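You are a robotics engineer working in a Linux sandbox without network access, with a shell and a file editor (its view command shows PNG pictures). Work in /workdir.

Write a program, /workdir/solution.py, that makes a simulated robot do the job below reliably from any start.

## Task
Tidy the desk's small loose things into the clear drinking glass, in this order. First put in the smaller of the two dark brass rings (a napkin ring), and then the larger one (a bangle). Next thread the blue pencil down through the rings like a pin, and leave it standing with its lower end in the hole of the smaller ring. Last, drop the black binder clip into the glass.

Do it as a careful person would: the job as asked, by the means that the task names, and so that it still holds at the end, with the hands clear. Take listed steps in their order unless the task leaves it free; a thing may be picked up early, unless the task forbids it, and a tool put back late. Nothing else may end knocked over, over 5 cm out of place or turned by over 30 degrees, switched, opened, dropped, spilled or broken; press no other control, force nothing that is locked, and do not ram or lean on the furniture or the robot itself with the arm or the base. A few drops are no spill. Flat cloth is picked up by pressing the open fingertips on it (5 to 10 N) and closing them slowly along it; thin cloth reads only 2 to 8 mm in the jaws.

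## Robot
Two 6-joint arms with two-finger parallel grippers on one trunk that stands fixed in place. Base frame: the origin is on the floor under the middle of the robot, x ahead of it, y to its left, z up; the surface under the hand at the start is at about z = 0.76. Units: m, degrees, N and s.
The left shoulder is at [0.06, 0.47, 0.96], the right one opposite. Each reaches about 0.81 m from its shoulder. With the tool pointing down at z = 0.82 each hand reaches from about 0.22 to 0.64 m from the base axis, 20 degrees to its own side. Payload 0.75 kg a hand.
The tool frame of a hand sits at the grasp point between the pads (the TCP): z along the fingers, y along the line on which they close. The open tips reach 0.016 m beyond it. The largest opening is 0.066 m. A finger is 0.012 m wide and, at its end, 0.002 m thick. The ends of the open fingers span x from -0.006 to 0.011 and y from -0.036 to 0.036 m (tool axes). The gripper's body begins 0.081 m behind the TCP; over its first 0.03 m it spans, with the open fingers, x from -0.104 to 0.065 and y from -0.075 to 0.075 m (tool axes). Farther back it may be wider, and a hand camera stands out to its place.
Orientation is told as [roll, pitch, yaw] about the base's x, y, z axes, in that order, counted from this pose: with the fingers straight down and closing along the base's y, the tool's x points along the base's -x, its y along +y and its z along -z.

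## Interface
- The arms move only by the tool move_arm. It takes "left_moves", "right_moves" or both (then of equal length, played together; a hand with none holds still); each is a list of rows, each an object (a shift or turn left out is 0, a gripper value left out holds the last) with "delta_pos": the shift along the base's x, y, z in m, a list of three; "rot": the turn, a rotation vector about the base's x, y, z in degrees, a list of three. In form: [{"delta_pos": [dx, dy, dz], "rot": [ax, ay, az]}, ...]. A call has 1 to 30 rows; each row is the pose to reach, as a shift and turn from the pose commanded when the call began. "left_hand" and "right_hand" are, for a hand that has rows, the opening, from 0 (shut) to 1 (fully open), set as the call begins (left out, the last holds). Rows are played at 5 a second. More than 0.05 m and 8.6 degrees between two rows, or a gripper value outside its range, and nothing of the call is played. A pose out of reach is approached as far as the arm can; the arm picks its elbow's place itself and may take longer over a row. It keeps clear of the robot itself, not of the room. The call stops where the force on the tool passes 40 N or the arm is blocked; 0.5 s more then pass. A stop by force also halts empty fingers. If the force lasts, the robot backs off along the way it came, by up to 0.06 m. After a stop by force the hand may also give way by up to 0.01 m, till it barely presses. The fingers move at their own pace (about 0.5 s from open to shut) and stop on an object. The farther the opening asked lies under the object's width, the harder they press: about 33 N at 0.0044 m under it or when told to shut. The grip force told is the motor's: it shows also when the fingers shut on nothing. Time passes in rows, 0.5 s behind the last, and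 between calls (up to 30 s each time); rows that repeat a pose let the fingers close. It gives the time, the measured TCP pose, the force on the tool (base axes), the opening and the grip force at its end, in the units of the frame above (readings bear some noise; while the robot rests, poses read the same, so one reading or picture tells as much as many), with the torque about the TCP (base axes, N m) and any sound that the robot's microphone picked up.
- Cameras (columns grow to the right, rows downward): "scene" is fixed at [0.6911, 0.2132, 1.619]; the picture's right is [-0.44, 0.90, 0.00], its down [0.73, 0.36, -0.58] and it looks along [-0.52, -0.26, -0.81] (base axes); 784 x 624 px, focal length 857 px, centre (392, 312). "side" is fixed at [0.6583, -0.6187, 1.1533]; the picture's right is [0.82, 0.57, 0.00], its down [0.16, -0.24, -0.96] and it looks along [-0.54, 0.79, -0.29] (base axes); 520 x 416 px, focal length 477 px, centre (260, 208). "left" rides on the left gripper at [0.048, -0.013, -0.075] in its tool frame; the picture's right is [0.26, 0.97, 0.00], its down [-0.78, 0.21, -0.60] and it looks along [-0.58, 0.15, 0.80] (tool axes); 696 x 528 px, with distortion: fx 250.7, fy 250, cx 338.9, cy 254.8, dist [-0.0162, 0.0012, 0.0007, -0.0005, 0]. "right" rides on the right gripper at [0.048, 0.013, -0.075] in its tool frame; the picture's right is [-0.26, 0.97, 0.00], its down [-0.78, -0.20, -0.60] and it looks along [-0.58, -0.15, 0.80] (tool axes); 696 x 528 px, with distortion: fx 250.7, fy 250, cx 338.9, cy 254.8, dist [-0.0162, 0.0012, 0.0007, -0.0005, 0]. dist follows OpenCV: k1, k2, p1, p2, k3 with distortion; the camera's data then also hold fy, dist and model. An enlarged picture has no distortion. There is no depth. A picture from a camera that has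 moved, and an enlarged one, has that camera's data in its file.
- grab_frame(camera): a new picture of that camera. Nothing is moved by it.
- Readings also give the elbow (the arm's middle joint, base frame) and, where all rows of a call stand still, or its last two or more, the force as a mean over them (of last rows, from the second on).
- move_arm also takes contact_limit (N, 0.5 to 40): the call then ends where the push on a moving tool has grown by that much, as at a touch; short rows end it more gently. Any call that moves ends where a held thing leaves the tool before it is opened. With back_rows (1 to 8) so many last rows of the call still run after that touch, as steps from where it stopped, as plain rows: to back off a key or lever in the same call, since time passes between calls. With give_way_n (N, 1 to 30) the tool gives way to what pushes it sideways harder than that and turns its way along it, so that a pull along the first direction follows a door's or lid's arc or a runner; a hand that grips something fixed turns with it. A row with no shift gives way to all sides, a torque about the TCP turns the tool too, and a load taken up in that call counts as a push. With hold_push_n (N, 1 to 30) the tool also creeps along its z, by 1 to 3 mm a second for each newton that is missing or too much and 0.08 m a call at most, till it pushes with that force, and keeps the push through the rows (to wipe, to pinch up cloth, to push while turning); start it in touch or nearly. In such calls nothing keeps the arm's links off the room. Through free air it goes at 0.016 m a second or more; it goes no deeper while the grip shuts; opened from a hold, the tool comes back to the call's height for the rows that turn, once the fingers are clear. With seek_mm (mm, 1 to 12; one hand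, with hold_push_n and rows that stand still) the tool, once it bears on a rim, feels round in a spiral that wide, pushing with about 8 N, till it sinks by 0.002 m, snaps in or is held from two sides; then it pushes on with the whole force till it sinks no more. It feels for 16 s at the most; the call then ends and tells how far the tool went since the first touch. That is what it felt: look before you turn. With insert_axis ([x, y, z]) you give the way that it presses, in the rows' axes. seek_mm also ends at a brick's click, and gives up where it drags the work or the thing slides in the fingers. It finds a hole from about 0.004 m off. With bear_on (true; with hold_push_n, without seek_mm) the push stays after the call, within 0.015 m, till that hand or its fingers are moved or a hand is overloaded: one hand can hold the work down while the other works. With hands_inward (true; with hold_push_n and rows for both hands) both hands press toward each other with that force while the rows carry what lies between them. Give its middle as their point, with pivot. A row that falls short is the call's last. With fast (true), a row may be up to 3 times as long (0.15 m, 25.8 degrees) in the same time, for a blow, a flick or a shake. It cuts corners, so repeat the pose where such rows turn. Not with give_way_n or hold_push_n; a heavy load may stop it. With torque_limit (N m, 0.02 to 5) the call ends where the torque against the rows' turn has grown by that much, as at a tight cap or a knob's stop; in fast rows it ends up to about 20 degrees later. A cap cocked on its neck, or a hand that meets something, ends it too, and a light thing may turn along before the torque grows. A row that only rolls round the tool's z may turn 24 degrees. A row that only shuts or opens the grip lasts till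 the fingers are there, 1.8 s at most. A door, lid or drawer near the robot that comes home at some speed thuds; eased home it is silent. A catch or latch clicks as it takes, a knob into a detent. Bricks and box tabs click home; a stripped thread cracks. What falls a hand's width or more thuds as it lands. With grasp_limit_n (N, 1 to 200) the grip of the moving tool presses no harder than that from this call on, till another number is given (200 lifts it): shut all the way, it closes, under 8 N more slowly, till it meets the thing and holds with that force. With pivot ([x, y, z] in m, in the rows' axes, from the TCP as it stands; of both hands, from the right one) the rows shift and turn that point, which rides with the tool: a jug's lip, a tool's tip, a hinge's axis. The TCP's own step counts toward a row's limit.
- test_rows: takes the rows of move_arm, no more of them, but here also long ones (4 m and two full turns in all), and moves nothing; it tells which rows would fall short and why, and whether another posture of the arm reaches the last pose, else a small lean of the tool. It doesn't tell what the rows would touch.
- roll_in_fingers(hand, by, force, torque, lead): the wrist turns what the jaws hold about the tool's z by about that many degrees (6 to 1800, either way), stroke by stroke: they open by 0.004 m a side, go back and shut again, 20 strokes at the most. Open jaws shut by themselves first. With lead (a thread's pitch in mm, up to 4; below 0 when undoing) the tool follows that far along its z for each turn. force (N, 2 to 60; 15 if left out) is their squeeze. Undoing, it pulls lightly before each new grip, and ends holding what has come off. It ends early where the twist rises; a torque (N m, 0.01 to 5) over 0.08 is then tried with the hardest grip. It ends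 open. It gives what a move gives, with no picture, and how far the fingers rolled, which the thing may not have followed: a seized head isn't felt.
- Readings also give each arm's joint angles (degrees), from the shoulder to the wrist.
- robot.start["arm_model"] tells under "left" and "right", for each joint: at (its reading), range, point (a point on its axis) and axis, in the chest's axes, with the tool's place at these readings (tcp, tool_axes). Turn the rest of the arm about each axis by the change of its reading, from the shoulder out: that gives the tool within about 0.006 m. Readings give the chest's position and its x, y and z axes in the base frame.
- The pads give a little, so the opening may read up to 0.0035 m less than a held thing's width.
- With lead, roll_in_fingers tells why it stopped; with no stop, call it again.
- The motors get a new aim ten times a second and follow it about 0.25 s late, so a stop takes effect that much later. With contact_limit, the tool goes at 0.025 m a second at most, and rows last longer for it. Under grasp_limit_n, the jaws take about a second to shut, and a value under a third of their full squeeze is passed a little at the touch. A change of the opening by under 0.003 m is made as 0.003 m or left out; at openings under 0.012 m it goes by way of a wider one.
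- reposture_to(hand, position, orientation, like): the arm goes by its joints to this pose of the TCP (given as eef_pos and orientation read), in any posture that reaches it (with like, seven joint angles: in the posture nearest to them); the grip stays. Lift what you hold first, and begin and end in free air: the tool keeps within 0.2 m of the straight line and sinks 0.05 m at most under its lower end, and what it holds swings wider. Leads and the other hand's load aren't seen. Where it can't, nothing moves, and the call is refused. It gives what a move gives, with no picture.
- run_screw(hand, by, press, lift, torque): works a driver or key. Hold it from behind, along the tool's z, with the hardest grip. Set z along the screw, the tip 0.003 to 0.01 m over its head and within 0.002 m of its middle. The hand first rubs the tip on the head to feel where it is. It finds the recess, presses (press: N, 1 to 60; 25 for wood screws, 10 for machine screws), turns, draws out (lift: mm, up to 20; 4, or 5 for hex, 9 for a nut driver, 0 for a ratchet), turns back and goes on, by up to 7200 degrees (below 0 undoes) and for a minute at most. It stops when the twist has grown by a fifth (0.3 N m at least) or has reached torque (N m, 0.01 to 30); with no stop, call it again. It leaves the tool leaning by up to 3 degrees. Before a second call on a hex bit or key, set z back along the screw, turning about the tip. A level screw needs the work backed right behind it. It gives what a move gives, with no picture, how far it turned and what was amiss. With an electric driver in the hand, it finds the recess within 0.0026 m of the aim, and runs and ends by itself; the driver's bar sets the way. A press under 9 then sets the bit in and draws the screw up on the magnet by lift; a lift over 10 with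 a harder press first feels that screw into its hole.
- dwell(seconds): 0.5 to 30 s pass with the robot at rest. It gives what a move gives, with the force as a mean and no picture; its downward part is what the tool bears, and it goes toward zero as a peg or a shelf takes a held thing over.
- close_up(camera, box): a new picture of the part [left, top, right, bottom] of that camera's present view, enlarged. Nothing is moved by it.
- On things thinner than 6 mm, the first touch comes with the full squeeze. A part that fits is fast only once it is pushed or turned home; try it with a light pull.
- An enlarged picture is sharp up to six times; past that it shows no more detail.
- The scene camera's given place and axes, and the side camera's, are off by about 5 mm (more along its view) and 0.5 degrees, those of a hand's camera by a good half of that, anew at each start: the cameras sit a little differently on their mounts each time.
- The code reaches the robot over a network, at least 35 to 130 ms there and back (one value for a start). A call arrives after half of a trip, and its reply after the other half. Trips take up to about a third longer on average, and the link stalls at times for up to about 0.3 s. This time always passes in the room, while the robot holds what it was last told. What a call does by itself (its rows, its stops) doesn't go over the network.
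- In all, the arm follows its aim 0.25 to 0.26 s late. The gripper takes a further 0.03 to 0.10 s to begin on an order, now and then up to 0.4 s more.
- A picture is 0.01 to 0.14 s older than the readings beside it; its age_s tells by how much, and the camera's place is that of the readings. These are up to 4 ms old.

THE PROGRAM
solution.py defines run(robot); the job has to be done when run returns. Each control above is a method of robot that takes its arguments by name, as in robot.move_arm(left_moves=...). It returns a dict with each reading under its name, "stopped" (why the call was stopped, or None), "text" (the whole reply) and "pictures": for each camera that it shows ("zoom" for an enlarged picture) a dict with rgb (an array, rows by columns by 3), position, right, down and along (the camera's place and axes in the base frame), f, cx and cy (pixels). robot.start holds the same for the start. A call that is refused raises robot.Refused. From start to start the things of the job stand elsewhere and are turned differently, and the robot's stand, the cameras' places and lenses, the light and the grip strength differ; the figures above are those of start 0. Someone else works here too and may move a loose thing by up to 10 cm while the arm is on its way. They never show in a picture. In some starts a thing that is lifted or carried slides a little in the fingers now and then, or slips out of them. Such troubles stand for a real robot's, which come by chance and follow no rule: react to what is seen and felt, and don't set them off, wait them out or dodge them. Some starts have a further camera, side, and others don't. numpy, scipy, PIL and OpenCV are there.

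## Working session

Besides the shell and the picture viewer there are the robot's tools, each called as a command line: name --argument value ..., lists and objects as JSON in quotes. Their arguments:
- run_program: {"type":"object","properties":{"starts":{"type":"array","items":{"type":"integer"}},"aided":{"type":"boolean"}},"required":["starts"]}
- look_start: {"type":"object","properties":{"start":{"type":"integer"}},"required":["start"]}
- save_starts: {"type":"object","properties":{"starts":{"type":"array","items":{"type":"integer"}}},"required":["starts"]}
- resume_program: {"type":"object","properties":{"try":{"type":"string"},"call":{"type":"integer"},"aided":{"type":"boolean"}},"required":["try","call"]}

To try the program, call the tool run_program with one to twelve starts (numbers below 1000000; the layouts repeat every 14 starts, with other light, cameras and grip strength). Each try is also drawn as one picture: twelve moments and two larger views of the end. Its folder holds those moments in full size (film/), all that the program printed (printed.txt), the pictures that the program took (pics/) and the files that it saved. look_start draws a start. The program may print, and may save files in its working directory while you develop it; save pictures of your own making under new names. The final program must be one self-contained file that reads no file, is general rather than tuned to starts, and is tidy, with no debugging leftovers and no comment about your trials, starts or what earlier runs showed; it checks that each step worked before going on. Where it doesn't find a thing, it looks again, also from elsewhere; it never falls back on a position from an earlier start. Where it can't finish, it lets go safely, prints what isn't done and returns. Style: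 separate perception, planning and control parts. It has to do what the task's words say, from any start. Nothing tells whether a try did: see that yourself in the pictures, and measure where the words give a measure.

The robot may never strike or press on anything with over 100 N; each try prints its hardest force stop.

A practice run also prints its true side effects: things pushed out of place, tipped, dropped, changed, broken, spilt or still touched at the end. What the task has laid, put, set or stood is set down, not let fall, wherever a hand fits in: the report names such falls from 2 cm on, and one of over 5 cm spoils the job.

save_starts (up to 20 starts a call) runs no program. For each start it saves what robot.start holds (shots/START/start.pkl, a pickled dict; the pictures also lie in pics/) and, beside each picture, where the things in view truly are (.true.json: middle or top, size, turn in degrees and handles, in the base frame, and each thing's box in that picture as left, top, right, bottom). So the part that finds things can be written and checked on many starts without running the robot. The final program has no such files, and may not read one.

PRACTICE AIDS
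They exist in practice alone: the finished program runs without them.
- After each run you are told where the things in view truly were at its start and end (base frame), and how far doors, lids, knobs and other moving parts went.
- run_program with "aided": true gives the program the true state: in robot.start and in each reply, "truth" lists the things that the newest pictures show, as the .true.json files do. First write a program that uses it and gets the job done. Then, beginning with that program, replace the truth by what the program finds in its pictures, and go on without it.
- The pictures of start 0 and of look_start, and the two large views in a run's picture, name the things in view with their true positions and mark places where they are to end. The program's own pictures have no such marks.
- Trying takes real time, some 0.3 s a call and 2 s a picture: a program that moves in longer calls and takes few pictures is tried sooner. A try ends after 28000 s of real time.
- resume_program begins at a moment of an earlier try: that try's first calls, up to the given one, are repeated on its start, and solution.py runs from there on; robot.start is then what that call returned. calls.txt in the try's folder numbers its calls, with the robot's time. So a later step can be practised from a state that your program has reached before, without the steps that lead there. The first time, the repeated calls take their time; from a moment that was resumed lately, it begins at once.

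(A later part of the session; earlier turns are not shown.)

```bash
cd /workdir; cat src/30_plan.py
```

```text
# ======================================================================================
# Planning
# ======================================================================================

# The jaws' opening on the way to a thing, as they hold it, and as they let it go in the glass.
FREE_GAP = {RING: 0.032, BANGLE: 0.036, PENCIL: 0.028, CLIP: 0.05}
HELD_GAP = {RING: 0.012, BANGLE: 0.012, PENCIL: 0.007, CLIP: 0.031}
DROP_GAP = {RING: 0.0175, BANGLE: 0.036, PENCIL: 0.028, CLIP: 0.039}

HIGH_LOOK, LOW_LOOK = 0.11, 0.05
SKIM = 0.0012
PENCIL_RETREAT, PENCIL_DRAW = 0.08, 0.115
BANGLE_SEAT_Z, BANGLE_TOO_STEEP = RIM_Z - 0.018, 38
YAWS = np.arange(0.0, 360.0, 10.0)

GRIPPER_BODY = np.vstack([
    grid([-0.02, 0.02], np.linspace(-0.075, 0.075, 11), [-0.072]),
    grid([-0.04, 0.0, 0.04], np.linspace(-0.075, 0.075, 7), [-0.098]),
    grid([0.045, 0.068], np.linspace(-0.035, 0.035, 5), [-0.068, -0.1]),
    [[x, y, z] for y in (-0.03, -0.01, 0.01, 0.03)
     for x, z in ((-0.065, -0.088), (-0.085, -0.095), (-0.106, -0.103), (-0.1, -0.15), (-0.06, -0.15))],
    *[circle(0.035, 8) - back * UP for back in (0.13, 0.17, 0.21)]])


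def gripper_points(gap, load=None):
    """Points of the gripper in tool axes: first its body, then its fingers, then what they hold."""
    back = np.r_[np.arange(0, 0.06, 0.005), 0.07, 0.08]
    fingers = [finger_edge(back, gap, x, y) for x in (-1, 0, 1) for y in (-1, 1)]
    return np.vstack([GRIPPER_BODY, *fingers, *(load.spine()[:1] if load else ())])


def in_room(points, pos, axes):
    """Points given in tool axes, in the room for one pose or many."""
    return pos[..., None, :] + points @ np.swapaxes(axes, -1, -2)


def arm_points(kin, pos, axes, gap):
    """Points on the gripper and the forearm, in the room for one pose or many."""
    elbow, wrist = kin.chain(kin.joints(pos, axes))[:2]
    fore = np.linspace(wrist, elbow, 12, axis=-2)
    sleeve = [fore + offset for offset in 0.03 * np.vstack([np.eye(3), -np.eye(3)])]
    return np.concatenate([in_room(gripper_points(gap), pos, axes), *sleeve], axis=-2)


def shaded(points, eye, marks):
    """For some sets of points: the share of some marks that each hides from an eye."""
    rays, lengths = unit(marks - eye), np.linalg.norm(marks - eye, axis=-1)
    along = (points - eye) @ rays.T
    aside = ((points - eye) ** 2).sum(axis=-1, keepdims=True) - along ** 2
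    return ((aside < 0.014 ** 2) & (along < lengths)).any(axis=-2).mean(axis=-1)


def strain(kin, pos, axes):
    """How near some poses are to the end of an arm's reach, its joints' stops and a straight wrist."""
    q, stretch = kin.joints(pos, axes), kin.stretch(pos, axes)
    spare = np.minimum(q - kin.limits[:, 0], kin.limits[:, 1] - q)
    shoulder, rolls = spare[..., 1], spare[..., [0, 3, 4, 5]].min(axis=-1)
    excesses = (stretch - 0.92) / 0.025, (8 - shoulder) / 4, (30 - rolls) / 15, (40 - q[..., 4]) / 12
    cost = sum(np.maximum(excess, 0) ** 2 for excess in excesses)
    return np.where((stretch < 0.98) & (shoulder > 2) & (rolls > 6) & (q[..., 4] > 20), cost, np.inf)


def in_rows(kin, path):
    """Thin out a fine path of joint angles to steps that one row of a move can take."""
    pos, axes = kin.pose(path)
    turns = Rotation.from_matrix(axes[1:] @ np.swapaxes(axes[:-1], 1, 2)).magnitude()
    steps = np.maximum(np.linalg.norm(np.diff(pos, axis=0), axis=1) / 0.025, np.degrees(turns) / 5)
    run = np.r_[0, np.cumsum(steps + 1e-6)]
    marks = np.linspace(0, run[-1], int(run[-1]) + 2)[1:]
    return np.column_stack([np.interp(marks, run, joint) for joint in path.T])


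@dataclass
class Grip:
    """A way to take a thing off the desk, with the fingertips skimming the desk.

    Pitch and roll are the tool's. The thing's point lies so many degrees round from the tool's yaw,
    and the fingers take it so far back from that point. Rings are taken by their wall.
    """
    kind: str
    pitch: float
    round: float = 0.0
    back: float = 0.0
    roll: float = 0.0

    def axes(self, yaw):
        return axis_turn(2, yaw) @ axis_turn(0, self.roll) @ tool_axes(0, self.pitch)

    def hold(self):
        """The thing in tool axes."""
        ahead, up = np.array([heading(self.round), UP]) @ self.axes(0)
        corner = abs(up[:2]) @ [0.0058, FREE_GAP[self.kind] / 2]
        over_tip = (REST_Z[self.kind] - DESK_Z - SKIM - corner) / -up[2]
        return Thing(self.kind, TIP - over_tip * UP + self.back * ahead, up if self.kind in RADIUS else ahead)

    @property
    def askew(self):
        """How far the jaws have to turn the clip as they shut."""
        return np.hypot((self.round + 90) % 180 - 90, 1.5 * self.roll) * (self.kind == CLIP)

    @property
    def serves(self):
        """Whether a thing held so can go into the glass, and not just to another place on the desk."""
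        return not self.askew and (self.kind != PENCIL or self.back >= 0.1)

    def pose(self, point, yaw):
        axes = self.axes(yaw)
        return point - axes @ self.hold().point, axes

    def yaw_for(self, thing, otherwise):
        return otherwise if self.kind in RADIUS else azimuth_of(thing.way) - self.round

    def clip_points(self):
        """Points on a held clip's surface, in tool axes."""
        body = np.vstack([CLIP_BODY * [1, share, 1] for share in (1, 0.6, 0.2)])
        wire = np.column_stack([CLIP_WIRE, np.full(len(CLIP_WIRE), -0.002)])
        wire = np.vstack([wire, (wire[1:] + wire[:-1]) / 2])
        return self.hold().point + np.vstack([body, wire]) @ axis_turn(2, self.round).T @ self.axes(0)


LEANS = [-38, -30, -20, -10, 0, 10, 20, 30, 38]
GRIPS = {
    RING: [Grip(RING, *row) for row in grid(LEANS, [-90, 90], [0.019])],
    BANGLE: [Grip(BANGLE, *row) for row in grid(LEANS, [-90, 90], [0.029])],
    PENCIL: [Grip(PENCIL, *row) for row in grid(LEANS, [0, 180], [0.035, 0.07, 0.1, 0.12, 0.14])],
    CLIP: [Grip(CLIP, *row) for row in grid(LEANS, [-22, 0, 22, 158, 180, 202], [0.001], [-11, 0, 11])],
}


@dataclass
class Pose:
    """A pose of a hand, and what it costs in effort and risk.

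    One in the glass is reached by way of stations, from which the hand looks, and then of some inward places.
    """
    pos: np.ndarray = None
    axes: np.ndarray = None
    cost: float = np.inf
    stations: list = field(default_factory=list)
    inward: np.ndarray = field(default_factory=lambda: np.zeros((0, 3)))

    def shifted(self, shift):
        return Pose(self.pos + shift, self.axes, self.cost, [pose.shifted(shift) for pose in self.stations],
                    self.inward + shift)


@dataclass
class Pick:
    """Which arm takes a thing and how; and where it sets it down, if it can't bring it into the glass that way."""
    arm: object = None
    grip: Grip = None
    yaw: float = 0.0
    cost: float = np.inf
    relay: Pose = None


def cheapest(options):
    return min(options, key=lambda option: option.cost)


class Planner:
    """Chooses grips, poses and ways for the arms."""

    RELAY_COST = 6.0
    SWAY, BERTH = 0.07, 0.011

    def __init__(self, rig, room, eyes):
        self.rig, self.room, self.eyes = rig, room, eyes
        self.scene_eye = eyes.sight("scene").position
        self.failed = []
        self.relief = self.line = None

    def review(self):
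        """Work out anew what follows from the way the things lie in the glass."""
        self.relief = self.room.relief()
        self.line = self.pencil_line() if {RING, BANGLE} <= self.room.inside else None

    def other_arm(self, arm, also=()):
        """A tree of points on the other arm, as it stands and at some further poses of its hand."""
        other = self.rig.other(arm)
        poses = [(other.pos, other.axes), *also]
        return cKDTree(np.vstack([arm_points(other.kin, *pose, other.gap) for pose in poses]))

    def room_for(self, arm, pos, axes, points, skip=None, hollow=False, wary=False, berth=0.0, also=()):
        """For some poses: the room that is left to what must not be touched, and to what had better not be.

        A wary hand keeps clear of the pencil in the glass whichever way that leans. The berth is what
        the gripper's body leaves to the glass on top of that.
        """
        placed = in_room(points, pos, axes)
        body = placed[:, :len(GRIPPER_BODY)]
        fore = np.linspace(*arm.kin.chain(arm.kin.joints(pos, axes))[:2], 6, axis=1)
        other = self.other_arm(arm, also)
        glass = self.room.from_sweep(placed) if wary else self.room.from_glass(placed, hollow, skip)
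        firm = [glass, self.room.from_stand(placed), body[..., 2] - DESK_Z - 0.004,
                other.query(placed[:, ::3], distance_upper_bound=0.08)[0] - 0.025,
                self.room.from_glass(fore) - 0.04, other.query(fore, distance_upper_bound=0.12)[0] - 0.065]
        loose = self.room.from_clutter(placed, skip)
        loose[:, :len(GRIPPER_BODY)] = np.minimum(loose, glass - berth)[:, :len(GRIPPER_BODY)]
        loose -= self.SWAY * np.linalg.norm(points - TIP, axis=1)
        return np.min([gaps.min(axis=1) for gaps in firm], axis=0), loose.min(axis=1)

    def cost(self, arm, pos, axes, gap, base=0.0, margin=0.005, load=None, **how):
        """The cost of some poses on top of a base; it is infinite for those that can't be taken."""
        cost = base + strain(arm.kin, pos, axes)
        free = np.isfinite(cost)
        if free.any():
            firm, loose = self.room_for(arm, pos[free], axes[free], gripper_points(gap, load), **how)
            cost[free] += np.where(firm > 0, 10 * np.exp(-np.abs(firm) / margin), np.inf)
            cost[free] += 6 * np.exp(-np.maximum(loose, -0.02) / 0.008)
        return cost

    # ---- Taking things off the desk

    def desk_cost(self, arm, grip, points, yaws):
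        """The cost of having the fingers on the desk at a thing, and of looking at it on the way there."""
        pos, axes = grip.pose(points, yaws)
        gap = FREE_GAP[grip.kind]
        tips = in_room(TIP + np.array([[0, -gap / 2, 0], [0, gap / 2, 0]]), pos, axes)
        over_edge = np.clip((self.room.front + 0.012 - tips[..., 0].min(axis=-1)) / 0.012, 0, 1)
        grazing = max(grip.pitch - 15, 0) / 15
        base = (grip.pitch / 35) ** 2 + (grip.askew / 15) ** 2 + grazing ** 2 + 2 * over_edge
        cost = self.cost(arm, pos, axes, gap, base, skip=grip.kind, berth=self.BERTH)
        barred = np.where(np.isfinite(cost), 0, np.inf)
        for back in (LOW_LOOK, HIGH_LOOK):
            lookout = arm.kin.within_reach(pos - back * axes[..., 2], axes)
            cost = np.maximum(cost, self.cost(arm, lookout, axes, gap, barred, skip=grip.kind, berth=self.BERTH))
        return cost

    def pick(self, kind):
        """The best way to take a thing to the glass, or else to a place from which it can be taken there."""
        thing = self.room.things[kind]
        picks, releases = [], []
        for arm in self.rig.arms.values():
            for grip in GRIPS[kind]:
                yaws = np.atleast_1d(grip.yaw_for(thing, YAWS))
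                cost = self.desk_cost(arm, grip, thing.point, yaws)
                for tried in self.failed:
                    if tried.arm is arm and tried.grip.kind == kind:
                        apart = (yaws - tried.yaw + 180) % 360 - 180
                        cost = cost + 3 * np.exp(-(apart / 30) ** 2 - ((grip.pitch - tried.grip.pitch) / 15) ** 2)
                picks.append(Pick(arm, grip, yaws[np.argmin(cost)], cost.min()))
                releases.append(self.release(arm, grip).cost if grip.serves else np.inf)
        direct = cheapest(replace(pick, cost=pick.cost + release) for pick, release in zip(picks, releases))
        if direct.cost < min(releases) + self.RELAY_COST + 2:
            return direct
        return cheapest([direct, self.relay(kind, picks, releases)])

    def free_places(self, kind):
        """Places on the desk with room for a thing, and how it is turned at each."""
        room = self.room
        rows = grid(np.arange(0.26, 0.6, 0.04), np.arange(-0.24, 0.25, 0.04), [REST_Z[kind]], np.arange(0, 360, 30))
        points, turns = rows[:, :3], rows[:, 3]
        shape = Thing(kind, np.zeros(3), UP if kind in RADIUS else heading(0)).spine()[0]
        spines = in_room(shape, points, axis_turn(2, turns))
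        gaps = [room.from_clutter(spines, kind), room.from_glass(spines) - 0.01, spines[..., 0] - room.front,
                *[other.distance(spines) for other in room.lookalikes]]
        free = np.min(gaps, axis=(0, 2)) > 0.025
        return points[free], turns[free]

    def resting_place(self, arm, grip):
        """A pose near by in which to set down what a hand holds."""
        points, turns = self.free_places(grip.kind)
        cost = self.desk_cost(arm, grip, points, turns - grip.round) + np.linalg.norm(points - arm.pos, axis=1) / 0.1
        poses = [Pose(*grip.pose(points[i], turns[i] - grip.round), cost[i]) for i in np.argsort(cost)[:1]]
        return cheapest([Pose(), *poses])

    def relay(self, kind, picks, releases):
        """The best pick that only moves a thing to a free place on the desk."""
        points, turns = self.free_places(kind)
        onward = np.full(len(points), np.inf)
        for index in np.argsort(releases)[:10]:
            arm, grip = picks[index].arm, picks[index].grip
            onward = np.minimum(onward, releases[index] + self.desk_cost(arm, grip, points, turns - grip.round))
        if kind in RADIUS:
            onward = np.array([onward[(points == point).all(axis=1)].min() for point in points])
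        best = np.argsort(onward)[:120]
        options = [Pick()]
        for pick in sorted(picks, key=lambda pick: pick.cost)[:10 if len(best) else 0]:
            yaws = turns[best] - pick.grip.round
            cost = onward[best] + self.desk_cost(pick.arm, pick.grip, points[best], yaws)
            chosen = np.argmin(cost)
            options.append(replace(pick, cost=pick.cost + cost[chosen] + self.RELAY_COST,
                                   relay=Pose(*pick.grip.pose(points[best][chosen], yaws[chosen]))))
        return cheapest(options)

    # ---- Letting things go in the glass

    def release(self, arm, grip):
        """The best pose in which to let go of a thing in the glass."""
        ways = {RING: self.ring_releases, BANGLE: self.bangle_releases,
                PENCIL: self.pencil_releases, CLIP: self.clip_releases}
        pos, axes, cost = ways[grip.kind](arm, grip)
        return self.entry(arm, pos[:, None], axes, cost, HELD_GAP[grip.kind], grip.hold())

    def entry(self, arm, inward, axes, cost, gap, load=None):
        """Of some ways into the glass, the one that is best together with its stations."""
        best = np.argsort(cost)[:40]
        inward, axes, cost = inward[best], axes[best], cost[best]
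        stations = self.stations(arm, inward[:, 0], axes, load)
        cost = cost + 0.5 * np.max([self.cost(arm, *station, gap, load=load, hollow=True, skip=load and load.kind)
                                    for station in stations], axis=0)
        if len(stations) > 1:
            rim = self.room.things[GLASS].point + circle(RADIUS[GLASS], 48)
            seen = self.eyes.sight(arm.side, gap, load).shows((rim - stations[-1][0][:, None]) @ axes).mean(axis=1)
            cost = cost + (np.maximum(0.5 - seen, 0) / 0.06) ** 2
        best = np.argmin(cost)
        stations = [Pose(places[best], turns[best]) for places, turns in stations]
        return Pose(inward[best, -1], axes[best], cost[best], stations, inward[best])

    def stations(self, arm, pos, axes, load):
        """The poses on the way to some poses in the glass: two that look down at it, and one right over it."""
        glass = self.room.things[GLASS].point
        centres, radius = load.spine() if load else (TIP[None], 2 * TUBE)

        def over(places, turns, clearance):
            lowest = (centres @ np.swapaxes(turns, 1, 2))[..., 2].min(axis=1) - radius
            return at_height(places, np.maximum(places[:, 2], glass[2] + clearance - lowest))

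        if load and load.kind == PENCIL:
            return [(over(pos, axes, 0.055), axes)]
        to_eye = axes @ unit([0.13, 0, -1])
        steep = turn(unit(np.cross(to_eye, UP)) * np.maximum(np.degrees(np.arccos(to_eye[:, 2:])) - 45, 0)) @ axes
        lookouts = [over(glass - steep @ [0.022, 0, back], steep, 0.025) for back in (0.12, 0.08)]
        return [(arm.kin.within_reach(places, steep), steep) for places in lookouts] + [(over(pos, axes, 0.012), axes)]

    def lowered(self, arm, grip, axes, point, base):
        """Poses that bring a held thing straight down to some points in the glass, and their cost."""
        pos = point - axes @ grip.hold().point
        cost = self.cost(arm, pos, axes, DROP_GAP[grip.kind], base, margin=0.002, skip=grip.kind, hollow=True)
        return pos, axes, cost

    def ring_releases(self, arm, grip):
        """The napkin ring goes in as deep as the fingers fit; it hangs aslant, so that they stand in the middle."""
        yaw, pitch, depth = grid(YAWS, [-10, 0, 10], [0.028, 0.032, 0.036]).T
        axes = turn(17 * heading(yaw + grip.round + 90)) @ tool_axes(yaw, grip.pitch + pitch)
        point = at_height(self.room.things[GLASS].point + 0.003 * heading(yaw + grip.round), RIM_Z - depth)
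        return self.lowered(arm, grip, axes, point, (pitch / 8) ** 2 + (0.036 - depth) / 0.002)

    def bangle_releases(self, arm, grip):
        """The bangle is as wide as the glass, and goes in at a slant, so that the outer finger stays over the rim."""
        yaw, askew = grid(YAWS, [-40, -20, 0, 20, 40]).T
        axes = turn(34 * heading(yaw + grip.round + 90 + askew)) @ tool_axes(yaw, grip.pitch)
        return self.lowered(arm, grip, axes, at_height(self.room.things[GLASS].point, RIM_Z - 0.01), (askew / 30) ** 2)

    def push_line(self, kind):
        """The places through which the fingertips push a thing down, the jaws' opening, and the thing's high side.

        The clip is pushed through the bangle, a steep bangle round by its high side, and another at both its sides.
        """
        things = self.room.things
        centre = at_height(things[GLASS].point, things[BANGLE].point[2])
        high = -unit(things[BANGLE if kind == BANGLE else PENCIL].way * LEVEL)
        if kind == CLIP:
            clip = things[CLIP].point
            return np.linspace(clip + 0.045 * UP, (at_height(clip, centre[2]) + centre) / 2, 5), 0.0, high
        slant = angle_between(things[BANGLE].way, UP)
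        if slant < BANGLE_TOO_STEEP:
            return np.linspace(centre + 0.022 * UP, at_height(centre, BANGLE_SEAT_Z), 5), 0.048, high
        slants = np.radians(np.linspace(slant + 27, 22, 5))[:, None]
        return centre + 0.028 * np.cos(slants) * high + 0.027 * np.sin(slants) * UP, 0.0, high

    def pushing(self, arm, kind):
        """The best way for a hand to push a thing down: its jaws' line lies level across the thing's slope."""
        tips, gap, high = self.push_line(kind)
        yaw, lean = grid(YAWS, [4, 12, 20]).T
        axes = turn(lean[:, None] * np.cross(high, UP)) @ tool_axes(yaw, 0)
        inward = tips - (axes @ TIP)[:, None]
        base = ((lean - 10) / 10) ** 2 + (20 if gap else 1) * (heading(yaw + 90) @ high) ** 2
        cost = self.cost(arm, inward[:, -2 if gap else -1], axes, gap, base, margin=0.002, skip=BANGLE, hollow=True)
        return self.entry(arm, inward, axes, cost, gap)

    def pencil_line(self):
        """The pencil as it is to be let go: in the napkin ring, clear of the bangle, and leaning away from the clip."""
        ring, bangle = self.room.things[RING], self.room.things[BANGLE]
        leans = grid(np.arange(-24, 25, 2), np.arange(-24, 25, 2))
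        ways = -tipped(leans)[..., 2]
        shafts = ring.point - np.linspace(0.012, 0.1, 30)[:, None, None] * ways
        spare = self.room.from_glass(shafts, hollow=True, skip=PENCIL).min(axis=0) - 0.004
        crossings = ring.point + ways * ((bangle.point - ring.point) @ bangle.way / (ways @ bangle.way))[:, None]
        spare[np.linalg.norm(crossings - bangle.point, axis=1) > RADIUS[BANGLE]] = -1
        to_clip = unit((self.room.things.get(CLIP, ring).point - ring.point) * LEVEL)
        best = np.argmax(np.minimum(spare, 0.011) - 0.000008 * (leans ** 2).sum(axis=1) + 0.007 * ways @ to_clip)
        return Thing(PENCIL, ring.point, ways[best], spare[best])

    def pencil_holds(self, arm, grip, pencil, gap):
        """Poses that hold a standing pencil from the side, so that the scene camera still sees it; and their cost."""
        hold = grip.hold()
        axes = aimed(tool_axes(YAWS, grip.pitch + (90 if grip.round else -90)), hold.way, pencil.way)
        pos = pencil.point - axes @ hold.point
        hidden = [shaded(arm_points(arm.kin, pos + rise * UP, axes, HELD_GAP[PENCIL]), self.scene_eye, self.marks())
                  for rise in (0.0, 0.06, 0.13)]
        too_low = np.maximum(DESK_Z + 0.05 - in_room(GRIPPER_BODY, pos, axes)[..., 2].min(axis=1), 0)
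        base = 10 * np.mean(hidden, axis=0) + ((grip.back - 0.12) / 0.03) ** 2 + (too_low / 0.015) ** 2
        costs = [self.cost(arm, pos - back * axes[..., 2], axes, gap, base, margin=0.008, skip=PENCIL)
                 for back in (0.0, PENCIL_RETREAT)]
        return pos, axes, np.max(costs, axis=0)

    def pencil_releases(self, arm, grip):
        return self.pencil_holds(arm, grip, self.line, DROP_GAP[PENCIL])

    def retrieval(self):
        """The best way to take the pencil that stands in the glass by its top: the pick, and the pose for it."""
        pencil, options = self.room.things[PENCIL], []
        for arm in self.rig.arms.values():
            for grip in [grip for grip in GRIPS[PENCIL] if grip.back > 0.13]:
                pos, axes, cost = self.pencil_holds(arm, grip, pencil, FULL_GAP)
                cost = cost + strain(arm.kin, pos - PENCIL_DRAW * pencil.way, axes) + self.release(arm, grip).cost
                best = np.argmin(cost)
                options.append((Pick(arm, grip, cost=cost[best]), Pose(pos[best], axes[best])))
        return min(options, key=lambda option: option[0].cost)

    def clip_releases(self, arm, grip):
        """The clip is dropped where its middle falls farthest before it meets the bangle or the pencil."""
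        glass = self.room.things[GLASS].point
        upright = np.array([grip.pitch - 90, grip.pitch + 90])
        yaw, pitch = grid(YAWS, np.add.outer(upright, np.arange(-60, 61, 10)).ravel()).T
        yaw, pitch = yaw[abs(pitch) < 65], pitch[abs(pitch) < 65]
        shifts = grid(np.arange(-4, 5) * 0.003, np.arange(-4, 5) * 0.003, [0])
        points = (grip.clip_points() - grip.hold().point) @ np.swapaxes(tool_axes(yaw, pitch), 1, 2)
        cells = (points[:, None] + shifts[:, None])[..., 1::-1] / 0.001 + 60
        landings = (lookup(self.relief, cells, RIM_Z) - points[:, None, :, 2:]).max(axis=2)
        best = np.argmin(landings.mean(axis=-1), axis=1)
        landing = landings[np.arange(len(best)), best]
        index, rise = grid(np.arange(len(best)), [-0.006, 0.002, 0.012]).T
        index = index.astype(int)
        z = np.maximum(RIM_Z + rise, landing[index].max(axis=1))
        aslant = abs(pitch[index, None] - upright).min(axis=1)
        middle = landing.mean(axis=1) + 0.016 * (tool_axes(yaw, pitch) @ grip.hold().way)[:, 2]
        base = (middle[index] - 0.808) / 0.008 + (z - RIM_Z) / 0.01 + (aslant / 18) ** 2
        points = at_height(glass + shifts[best[index]], z)
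        return self.lowered(arm, grip, tool_axes(yaw[index], pitch[index]), points, base)

    # ---- Looking and travelling

    def marks(self):
        """Points on the glass's rim and axis, which a camera has to see to tell what goes on there."""
        glass = self.room.things[GLASS]
        return np.vstack([glass.spine()[0][::2], glass.point + np.linspace(-0.075, 0.03, 8)[:, None] * UP])

    def viewpoint(self, arm, unlike, top, also=()):
        """A pose from which a hand's camera sees the glass and some height over it, from a side unlike some eyes'."""
        sight, glass = self.eyes.sight(arm.side), self.room.things[GLASS].point
        over = [glass + circle(0.018, 3) + height * UP for height in np.arange(0.04, top - 0.05, 0.02)]
        marks = np.vstack([self.marks(), *over])
        azimuth, elevation, distance, lift, aside = grid(np.arange(0, 360, 15), [32, 42, 52], [0.19, 0.23, 0.28, 0.33],
                                                         [14, 28, 42, 52], [-25, 0, 25]).T
        eyes = glass + 0.01 * UP - distance[:, None] * tool_axes(azimuth, 90 - elevation)[..., 2]
        axes = tool_axes(azimuth + aside, 90 - elevation - lift)
        pos = eyes - axes @ sight.position
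        missed = 1 - sight.shows((marks - pos[:, None]) @ axes).mean(axis=1)
        base = np.where(missed < 0.4, 25 * missed, np.inf) + (distance - 0.19) / 0.06 + (aside / 35) ** 2
        for eye in unlike:
            base = base + 8 * (heading(azimuth) @ unit((glass - eye) * LEVEL)) ** 2
            base = base + 20 * np.exp(-((pos - eye) ** 2).sum(axis=1) / 0.04 ** 2)
        cost = self.cost(arm, pos, axes, FULL_GAP, base, margin=0.018, wary=True, also=also)
        best, other = np.argsort(cost)[:200], self.other_arm(arm, also).data
        cost = (cost[best] + [15 * shaded(other, eye, marks) for eye in eyes[best]]
                + 15 * shaded(arm_points(arm.kin, pos[best], axes[best], FULL_GAP), self.scene_eye, marks))
        best = best[np.argmin(cost)]
        return Pose(pos[best], axes[best], cost.min())

    def route(self, arm, pos, axes, gap, load=None, lowest=0.0):
        """Rows of joint angles to a pose: up as far as need be, across by the joints, and down; or None."""
        kin = arm.kin
        points, skip = gripper_points(max(gap, arm.gap), load), load and load.kind
        routes = []
        for height in np.unique(np.maximum([0.0, 0.88, 0.92, 0.96, 1.0, 1.05, 1.1], lowest)):
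            rise, sink = (kin.joints(kin.within_reach(at_height(p, np.linspace(p[2], max(p[2], height), 20)), a), a)
                          for p, a in (kin.pose(arm.q), (pos, axes)))
            rise, sink = (np.clip(part, kin.limits[:, 0] + 4, kin.limits[:, 1] - 4) for part in (rise, sink))
            cross = np.linspace(rise[-1], sink[-1], 60)
            at, turned = kin.pose(cross)
            over_desk = in_room(points, at, turned)[..., 2].min(axis=1) - DESK_Z
            spaces = np.min([over_desk, *self.room_for(arm, at, turned, points, skip, wary=skip != PENCIL)], axis=0)
            space = spaces.min() - min(spaces[0] - 0.001, 0)
            routes.append((space, np.vstack([arm.q, rise, cross, sink[::-1]])))
            if space > (0.035 if load else 0.025):
                break
        space, path = max(routes, key=lambda route: route[0])
        return in_rows(kin, path) if space > 0 else None
```

```bash
cd /workdir; cat src/00_base.py; cat src/40_control.py
```

```text
"""Put two brass rings, a pencil and a binder clip into a drinking glass.

The parts of this file: geometry, perception, planning, control, and the job itself.
Lengths are in metres and angles in degrees, in the robot's base frame.
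"""
import copy
from dataclasses import dataclass, field, replace
from functools import partial

import cv2
import numpy as np
from scipy import ndimage
from scipy.optimize import least_squares
from scipy.spatial import cKDTree
from scipy.spatial.transform import Rotation

# ======================================================================================
# Geometry
# ======================================================================================

UP = np.array([0.0, 0.0, 1.0])
LEVEL = np.array([1.0, 1.0, 0.0])
TOOL_DOWN = np.diag([-1.0, 1.0, -1.0])
DESK_Z = 0.76

FULL_GAP = 0.066
TIP = np.array([0.0025, 0.0, 0.016])

RING, BANGLE, PENCIL, CLIP, GLASS = "napkin ring", "bangle", "pencil", "binder clip", "glass"
RADIUS = {RING: 0.0196, BANGLE: 0.0294, GLASS: 0.0387}
TUBE = 0.006
RIM_Z = DESK_Z + 0.092
FLOOR_Z = DESK_Z + 0.012
PENCIL_LENGTH = 0.172
PENCIL_BLUE = (0.016, 0.150)
REST_Z = {RING: DESK_Z + TUBE, BANGLE: DESK_Z + TUBE, PENCIL: DESK_Z + 0.004, CLIP: DESK_Z + 0.006,
          GLASS: RIM_Z - 0.001}


def unit(v):
    v = np.asarray(v, float)
    return v / np.maximum(np.linalg.norm(v, axis=-1, keepdims=True), 1e-12)


def norm(v):
    return float(np.linalg.norm(v))


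def turn(rotvec):
    """The rotation matrix of a rotation vector."""
    return Rotation.from_rotvec(np.asarray(rotvec, float), degrees=True).as_matrix()


def turn_between(first, second):
    """The rotation vector that takes one orientation to another."""
    return Rotation.from_matrix(second @ first.T).as_rotvec(degrees=True)


def heading(azimuth):
    """The level unit vector of an azimuth."""
    a = np.radians(azimuth)
    return np.stack([np.cos(a), np.sin(a), np.zeros_like(a)], axis=-1)


def azimuth_of(v):
    return float(np.degrees(np.arctan2(v[1], v[0])))


def angle_between(a, b):
    return float(np.degrees(np.arccos(np.clip(unit(a) @ unit(b), -1, 1))))


def at_height(point, z):
    return point * LEVEL + np.multiply.outer(z, UP)


def aimed(axes, way, wanted):
    """Tool axes, turned as little as need be for a direction in them to lie along a direction in the room."""
    now = axes @ way
    angle = np.degrees(np.arccos(np.clip(now @ wanted, -1, 1)))
    return turn(unit(np.cross(now, wanted)) * angle[..., None]) @ axes


def axis_turn(axis, angle):
    """Rotation matrices about a base axis (0, 1 or 2), for one angle or an array of them."""
    a = np.radians(np.asarray(angle, float))
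    i, j = (axis + 1) % 3, (axis + 2) % 3
    m = np.zeros(a.shape + (3, 3))
    m[..., axis, axis] = 1
    m[..., i, i] = m[..., j, j] = np.cos(a)
    m[..., j, i] = np.sin(a)
    m[..., i, j] = -np.sin(a)
    return m


def tool_axes(yaw, pitch):
    """The tool's axes with its camera facing an azimuth, and its fingers raised that way from straight down."""
    return axis_turn(2, yaw) @ axis_turn(1, -np.asarray(pitch, float)) @ TOOL_DOWN


def finger_edge(back, gap, x_side, y_side, outer=True):
    """Points on one long edge of a finger, so far back from its tip, in tool axes."""
    wide = 0.005 + 0.26 * np.minimum(back, 0.07)
    thick = 0.0035 + (0.33 if x_side else 0.44) * np.minimum(back, 0.055) if outer else 0.06 * back
    return np.stack([TIP[0] + x_side * wide, y_side * (gap / 2 + thick), TIP[2] - back], axis=-1)


def circle(radius, count):
    return radius * heading(np.arange(count) * 360.0 / count)


def tipped(tilts):
    """The rotation matrices of level rotation vectors, which are given as rows of (x, y)."""
    return turn(np.column_stack([tilts, np.zeros(len(tilts))]))


@dataclass
class Thing:
    """Where a thing is.

    The point is the centre of a ring, of the glass's rim or of the clip's body, or the pencil's tip.
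    The way is a ring's axis, the way the pencil points, or the way the clip's handles point.
    """
    kind: str
    point: np.ndarray
    way: np.ndarray = field(default_factory=UP.copy)
    score: float = 0.0

    def placed(self, pos, axes):
        """A thing given in tool axes, in the room."""
        return replace(self, point=pos + axes @ self.point, way=axes @ self.way)

    def held(self, pos, axes):
        """A thing given in the room, in tool axes."""
        return replace(self, point=(self.point - pos) @ axes, way=self.way @ axes)

    def frame(self):
        """Axes whose third is the thing's way."""
        first = unit(np.cross([0.3, 0.95, 0.1], self.way))
        return np.column_stack([first, np.cross(self.way, first), self.way])

    def spine(self):
        """The centres of a chain of balls that fills the thing, and the balls' radius."""
        if self.kind == PENCIL:
            return self.point - np.linspace(0, PENCIL_LENGTH, 18)[:, None] * self.way, 0.005
        if self.kind == CLIP:
            return self.point + np.linspace(0, 0.032, 4)[:, None] * self.way, 0.015
        return self.point + circle(RADIUS[self.kind], 16) @ self.frame().T, TUBE

    def middle(self):
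        return self.point - (self.kind == PENCIL) * PENCIL_LENGTH / 2 * self.way

    def apart(self, other):
        """How far the parts of a thing on the desk lie from where they do in another sighting, at most."""
        return float(np.linalg.norm((self.spine()[0] - other.spine()[0])[:, :2], axis=1).max())

    def distance(self, points):
        """How far some points are from the thing's surface."""
        centres, radius = self.spine()
        along = (points - self.point) @ self.way
        out = np.linalg.norm(points - self.point - along[..., None] * self.way, axis=-1)
        if self.kind in RADIUS:
            return np.hypot(out - RADIUS[self.kind], along) - radius
        ends = (centres - self.point) @ self.way
        return np.hypot(out, along - np.clip(along, ends.min(), ends.max())) - radius


class Kinematics:
    """One arm: waist, shoulder, elbow, forearm roll, wrist pitch and wrist roll.

    The hand truly lies a little off its readings: turned by the skew, and shifted by the offset.
    """

    JOINTS = [0, 1, 3, 4, 5, 6]
    FLANGE = np.array([[0.0, 0.0, 1.0], [0.0, 1.0, 0.0], [-1.0, 0.0, 0.0]])

    def __init__(self, model, chest):
        points = np.array(model["point"])
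        shoulder, elbow, wrist = points[1], points[3], points[5]
        self.shoulder = shoulder + np.round(chest, 3)
        self.upper = norm(elbow - shoulder)
        self.fore = norm(wrist - elbow)
        self.hand = norm(np.array(model["tcp"]) - wrist)
        self.crank = angle_between(elbow - shoulder, UP) - model["at"][1]
        spin = np.sign(model["axis"][0][2])
        self.signs = np.array([spin, 1, 1, spin, 1, spin])
        self.limits = np.sort(np.array(model["range"])[self.JOINTS] * self.signs[:, None])
        self.skew, self.offset = np.eye(3), np.zeros(3)

    def from_reading(self, angles):
        return np.array(angles)[self.JOINTS] * self.signs

    def chain(self, q):
        """Elbow, wrist, TCP and tool axes for joint angles, as the robot reckons them."""
        q = np.asarray(q, float)
        waist = axis_turn(2, q[..., 0])
        elbow = self.shoulder + self.upper * (waist @ axis_turn(1, q[..., 1] + self.crank))[..., 2]
        fore = waist @ axis_turn(1, q[..., 1] + q[..., 2] - 90)
        wrist = elbow + self.fore * fore[..., 0]
        axes = fore @ axis_turn(0, q[..., 3]) @ axis_turn(1, q[..., 4]) @ axis_turn(0, q[..., 5]) @ self.FLANGE
        return elbow, wrist, wrist + self.hand * axes[..., 2], axes

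    def corrected(self, pos, axes):
        return pos + self.offset, self.skew @ axes

    def pose(self, q):
        return self.corrected(*self.chain(q)[2:])

    def to_wrist(self, pos, axes):
        return pos - self.offset - self.hand * axes[..., 2] @ self.skew - self.shoulder

    def stretch(self, pos, axes):
        """The wrist's distance from the shoulder, as a share of the most that it can be."""
        return np.linalg.norm(self.to_wrist(pos, axes), axis=-1) / (self.upper + self.fore)

    def within_reach(self, pos, axes):
        """The place nearest to a given one, at its height, that the arm reaches with ease."""
        w = self.to_wrist(pos, axes)
        most = np.sqrt(np.maximum((0.97 * (self.upper + self.fore)) ** 2 - w[..., 2] ** 2, 0.04))
        return pos - unit(w * LEVEL) * np.maximum(np.hypot(w[..., 0], w[..., 1]) - most, 0)[..., None]

    def joints(self, pos, axes):
        """Joint angles for a pose, with the elbow up and the wrist bent down; the arm is straight if out of reach."""
        w = self.to_wrist(pos, axes)
        d = np.clip(np.linalg.norm(w, axis=-1), 0.05, 0.9995 * (self.upper + self.fore))
        lift = np.degrees(np.arccos((self.upper ** 2 + d ** 2 - self.fore ** 2) / (2 * self.upper * d)))
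        inner = np.degrees(np.arccos((self.upper ** 2 + self.fore ** 2 - d ** 2) / (2 * self.upper * self.fore)))
        waist = np.degrees(np.arctan2(w[..., 1], w[..., 0]))
        shoulder = np.degrees(np.arctan2(np.hypot(w[..., 0], w[..., 1]), w[..., 2])) - lift - self.crank
        elbow = 180 - inner + self.crank
        fore = axis_turn(2, waist) @ axis_turn(1, shoulder + elbow - 90)
        m = np.swapaxes(fore, -1, -2) @ self.skew.T @ axes @ self.FLANGE.T
        wrist = np.degrees([np.arctan2(m[..., 1, 0], -m[..., 2, 0]), np.arccos(np.clip(m[..., 0, 0], -1, 1)),
                            np.arctan2(m[..., 0, 1], m[..., 0, 2])])
        return np.stack([waist, shoulder, elbow, *wrist], axis=-1)

    def jacobian(self, q):
        """Shift of the TCP and turn of the tool per degree of each joint."""
        pos, axes = self.pose(q)
        moved, turned = self.pose(q + 0.01 * np.eye(6))
        spins = Rotation.from_matrix(turned @ axes.T).as_rotvec(degrees=True)
        return (moved - pos).T / 0.01, spins.T / 0.01


# ======================================================================================
# Control
# ======================================================================================


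class Trouble(Exception):
    """A step did not work out."""


class Arm:
    """Moves one arm, and makes up for the play that friction leaves in its joints."""

    PLAY = np.array([0.11, 1.0, 0.3, 0.11, 0.11, 0.12])
    ROWS_PER_CALL = 30
    FRICTION = 9.5

    def __init__(self, rig, side):
        self.rig, self.side = rig, side
        start = rig.reading
        self.kin = Kinematics(start["arm_model"][side], start["chest position"])
        self.forget_command()

    def forget_command(self):
        self.command = self.q
        self.slack = np.zeros(6)

    def read(self, name):
        return self.rig.reading[f"{self.side}_{name}"]

    @property
    def q(self):
        return self.kin.from_reading(self.read("joint angles"))

    @property
    def told_pose(self):
        axes = Rotation.from_euler("xyz", self.read("orientation"), degrees=True).as_matrix() @ TOOL_DOWN
        return np.array(self.read("eef_pos")), axes

    @property
    def pos(self):
        return self.kin.corrected(*self.told_pose)[0]

    @property
    def axes(self):
        return self.kin.corrected(*self.told_pose)[1]

    @property
    def gap(self):
        return self.read("finger_gap")

    @property
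    def droop(self):
        """How far the joints lag behind their command, beyond what friction accounts for."""
        return self.command - self.q - self.slack * self.play(self.q)

    def on_own_side(self, place):
        """A place that is given for the left arm, mirrored for the right one."""
        return np.array(place) * [1, np.sign(self.kin.shoulder[1]), 1]

    def play(self, q):
        """Half the width of each joint's dead band; the shoulder's grows with its load."""
        reach = norm((self.kin.chain(q)[1] - self.kin.shoulder)[:2])
        return self.PLAY + np.array([0, 0.9 * max(reach - 0.35, 0), 0, 0, 0, 0])

    def send(self, rows, gap=None):
        """Play rows of shifts and turns; a move that is refused or stopped is a trouble."""
        options = {f"{self.side}_moves": [{"delta_pos": shift.tolist(), "rot": spin.tolist()} for shift, spin in rows]}
        if gap is not None:
            options[f"{self.side}_hand"] = float(np.clip(gap / FULL_GAP, 0, 1))
        try:
            self.rig.reading = self.rig.robot.move_arm(**options)
        except self.rig.robot.Refused as refusal:
            raise Trouble(f"a move was refused: {refusal}") from refusal
        if self.rig.reading["stopped"]:
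            self.forget_command()
            raise Trouble(f"a move was stopped: {self.rig.reading['stopped']}")

    def drive(self, aims, gap=None):
        """Command a list of joint angles, in rows that are short enough."""
        commands = [self.command]
        for aim in aims:
            pos, axes = self.kin.chain([commands[-1], aim])[2:]
            parts = 1 + int(max(norm(pos[1] - pos[0]) / 0.047, norm(turn_between(*axes)) / 8.2))
            commands.extend(np.linspace(commands[-1], aim, parts + 1)[1:])
        for first in range(0, len(commands) - 1, self.ROWS_PER_CALL):
            part = commands[first:first + self.ROWS_PER_CALL + 1]
            pos, axes = self.kin.chain(part)[2:]
            self.send([(p - pos[0], turn_between(axes[0], a)) for p, a in zip(pos[1:], axes[1:])], gap)
            self.command = part[-1]
            if norm(self.told_pose[0] - pos[-1]) > 0.06:
                self.forget_command()
                raise Trouble("the arm fell short")

    def follow(self, path, gap=None):
        """Go through a list of joint angles; a joint that reverses is first taken across its dead band."""
        before, droop, aims = self.q, self.droop, []
        for q in path:
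            self.slack = np.clip(self.slack + (q - before) / 0.1, -1, 1)
            aims.append(q + droop + self.slack * self.play(q))
            before = q
        self.drive(aims, gap)

    def line(self, pos, axes=None, step=0.02, gap=None):
        """Move the TCP along a straight line."""
        q = self.q
        from_pos, from_axes = self.kin.pose(q)
        shift = pos - self.pos
        spin = np.zeros(3) if axes is None else turn_between(self.axes, axes)
        count = int(max(norm(shift) / step, norm(spin) / 5)) + 1
        share = np.linspace(0, 1, count + 1)[1:, None]
        self.follow(self.kin.joints(from_pos + share * shift, turn(share * spin) @ from_axes), gap)

    def trim(self, pos, within=0.0008, tries=3):
        """Take out a small error of position with the joints that have little play."""
        for _ in range(tries):
            error = pos - self.pos
            if not within < norm(error) < 0.02:
                return
            q = self.q
            shift, spin = self.kin.jacobian(q)
            with_shoulder = norm(error) > 0.005
            reluctance = np.diag([0.1, 0.1 if with_shoulder else 10, 0.1, 0.2, 0.1, 0.1])
            system = np.vstack([1000 * shift, (2.0 if with_shoulder else 0.3) * spin, reluctance])
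            change = np.linalg.lstsq(system, np.r_[1000 * error, np.zeros(9)], rcond=None)[0]
            self.follow([q + change])

    def feel(self, places, push=0.0, step=0.004):
        """Go down through some places in short steps; tells whether the hand came to bear on something first.

        That takes a force beyond friction and a given push; the more, the better the hand still gets on.
        It then stops pressing: each joint is told to stay where it is, with the droop that it has in free air.
        """
        droop = self.droop
        for place in places:
            for _ in range(int(norm(place - self.pos) / step) + 3):
                before, left = self.pos, norm(place - self.pos)
                if left < 0.002:
                    break
                self.line(before + min(step / left, 1) * (place - before))
                headway = np.clip((left - norm(place - self.pos)) / step, 0, 1)
                if self.read("wrist_force")[2] > self.FRICTION + push + 5 * headway:
                    self.slack = np.zeros(6)
                    self.drive([self.q + droop])
                    return True
        return False

    def rise(self, height):
        self.line(self.kin.within_reach(self.pos + height * UP, self.axes), step=0.012)

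    def grip(self, gap):
        self.send([(np.zeros(3), np.zeros(3))] * 2, gap)


class Rig:
    """The robot, its newest readings and its two arms."""

    def __init__(self, robot):
        self.robot = robot
        self.reading = robot.start
        self.arms = {side: Arm(self, side) for side in ("left", "right")}

    def other(self, arm):
        return next(other for other in self.arms.values() if other is not arm)
```

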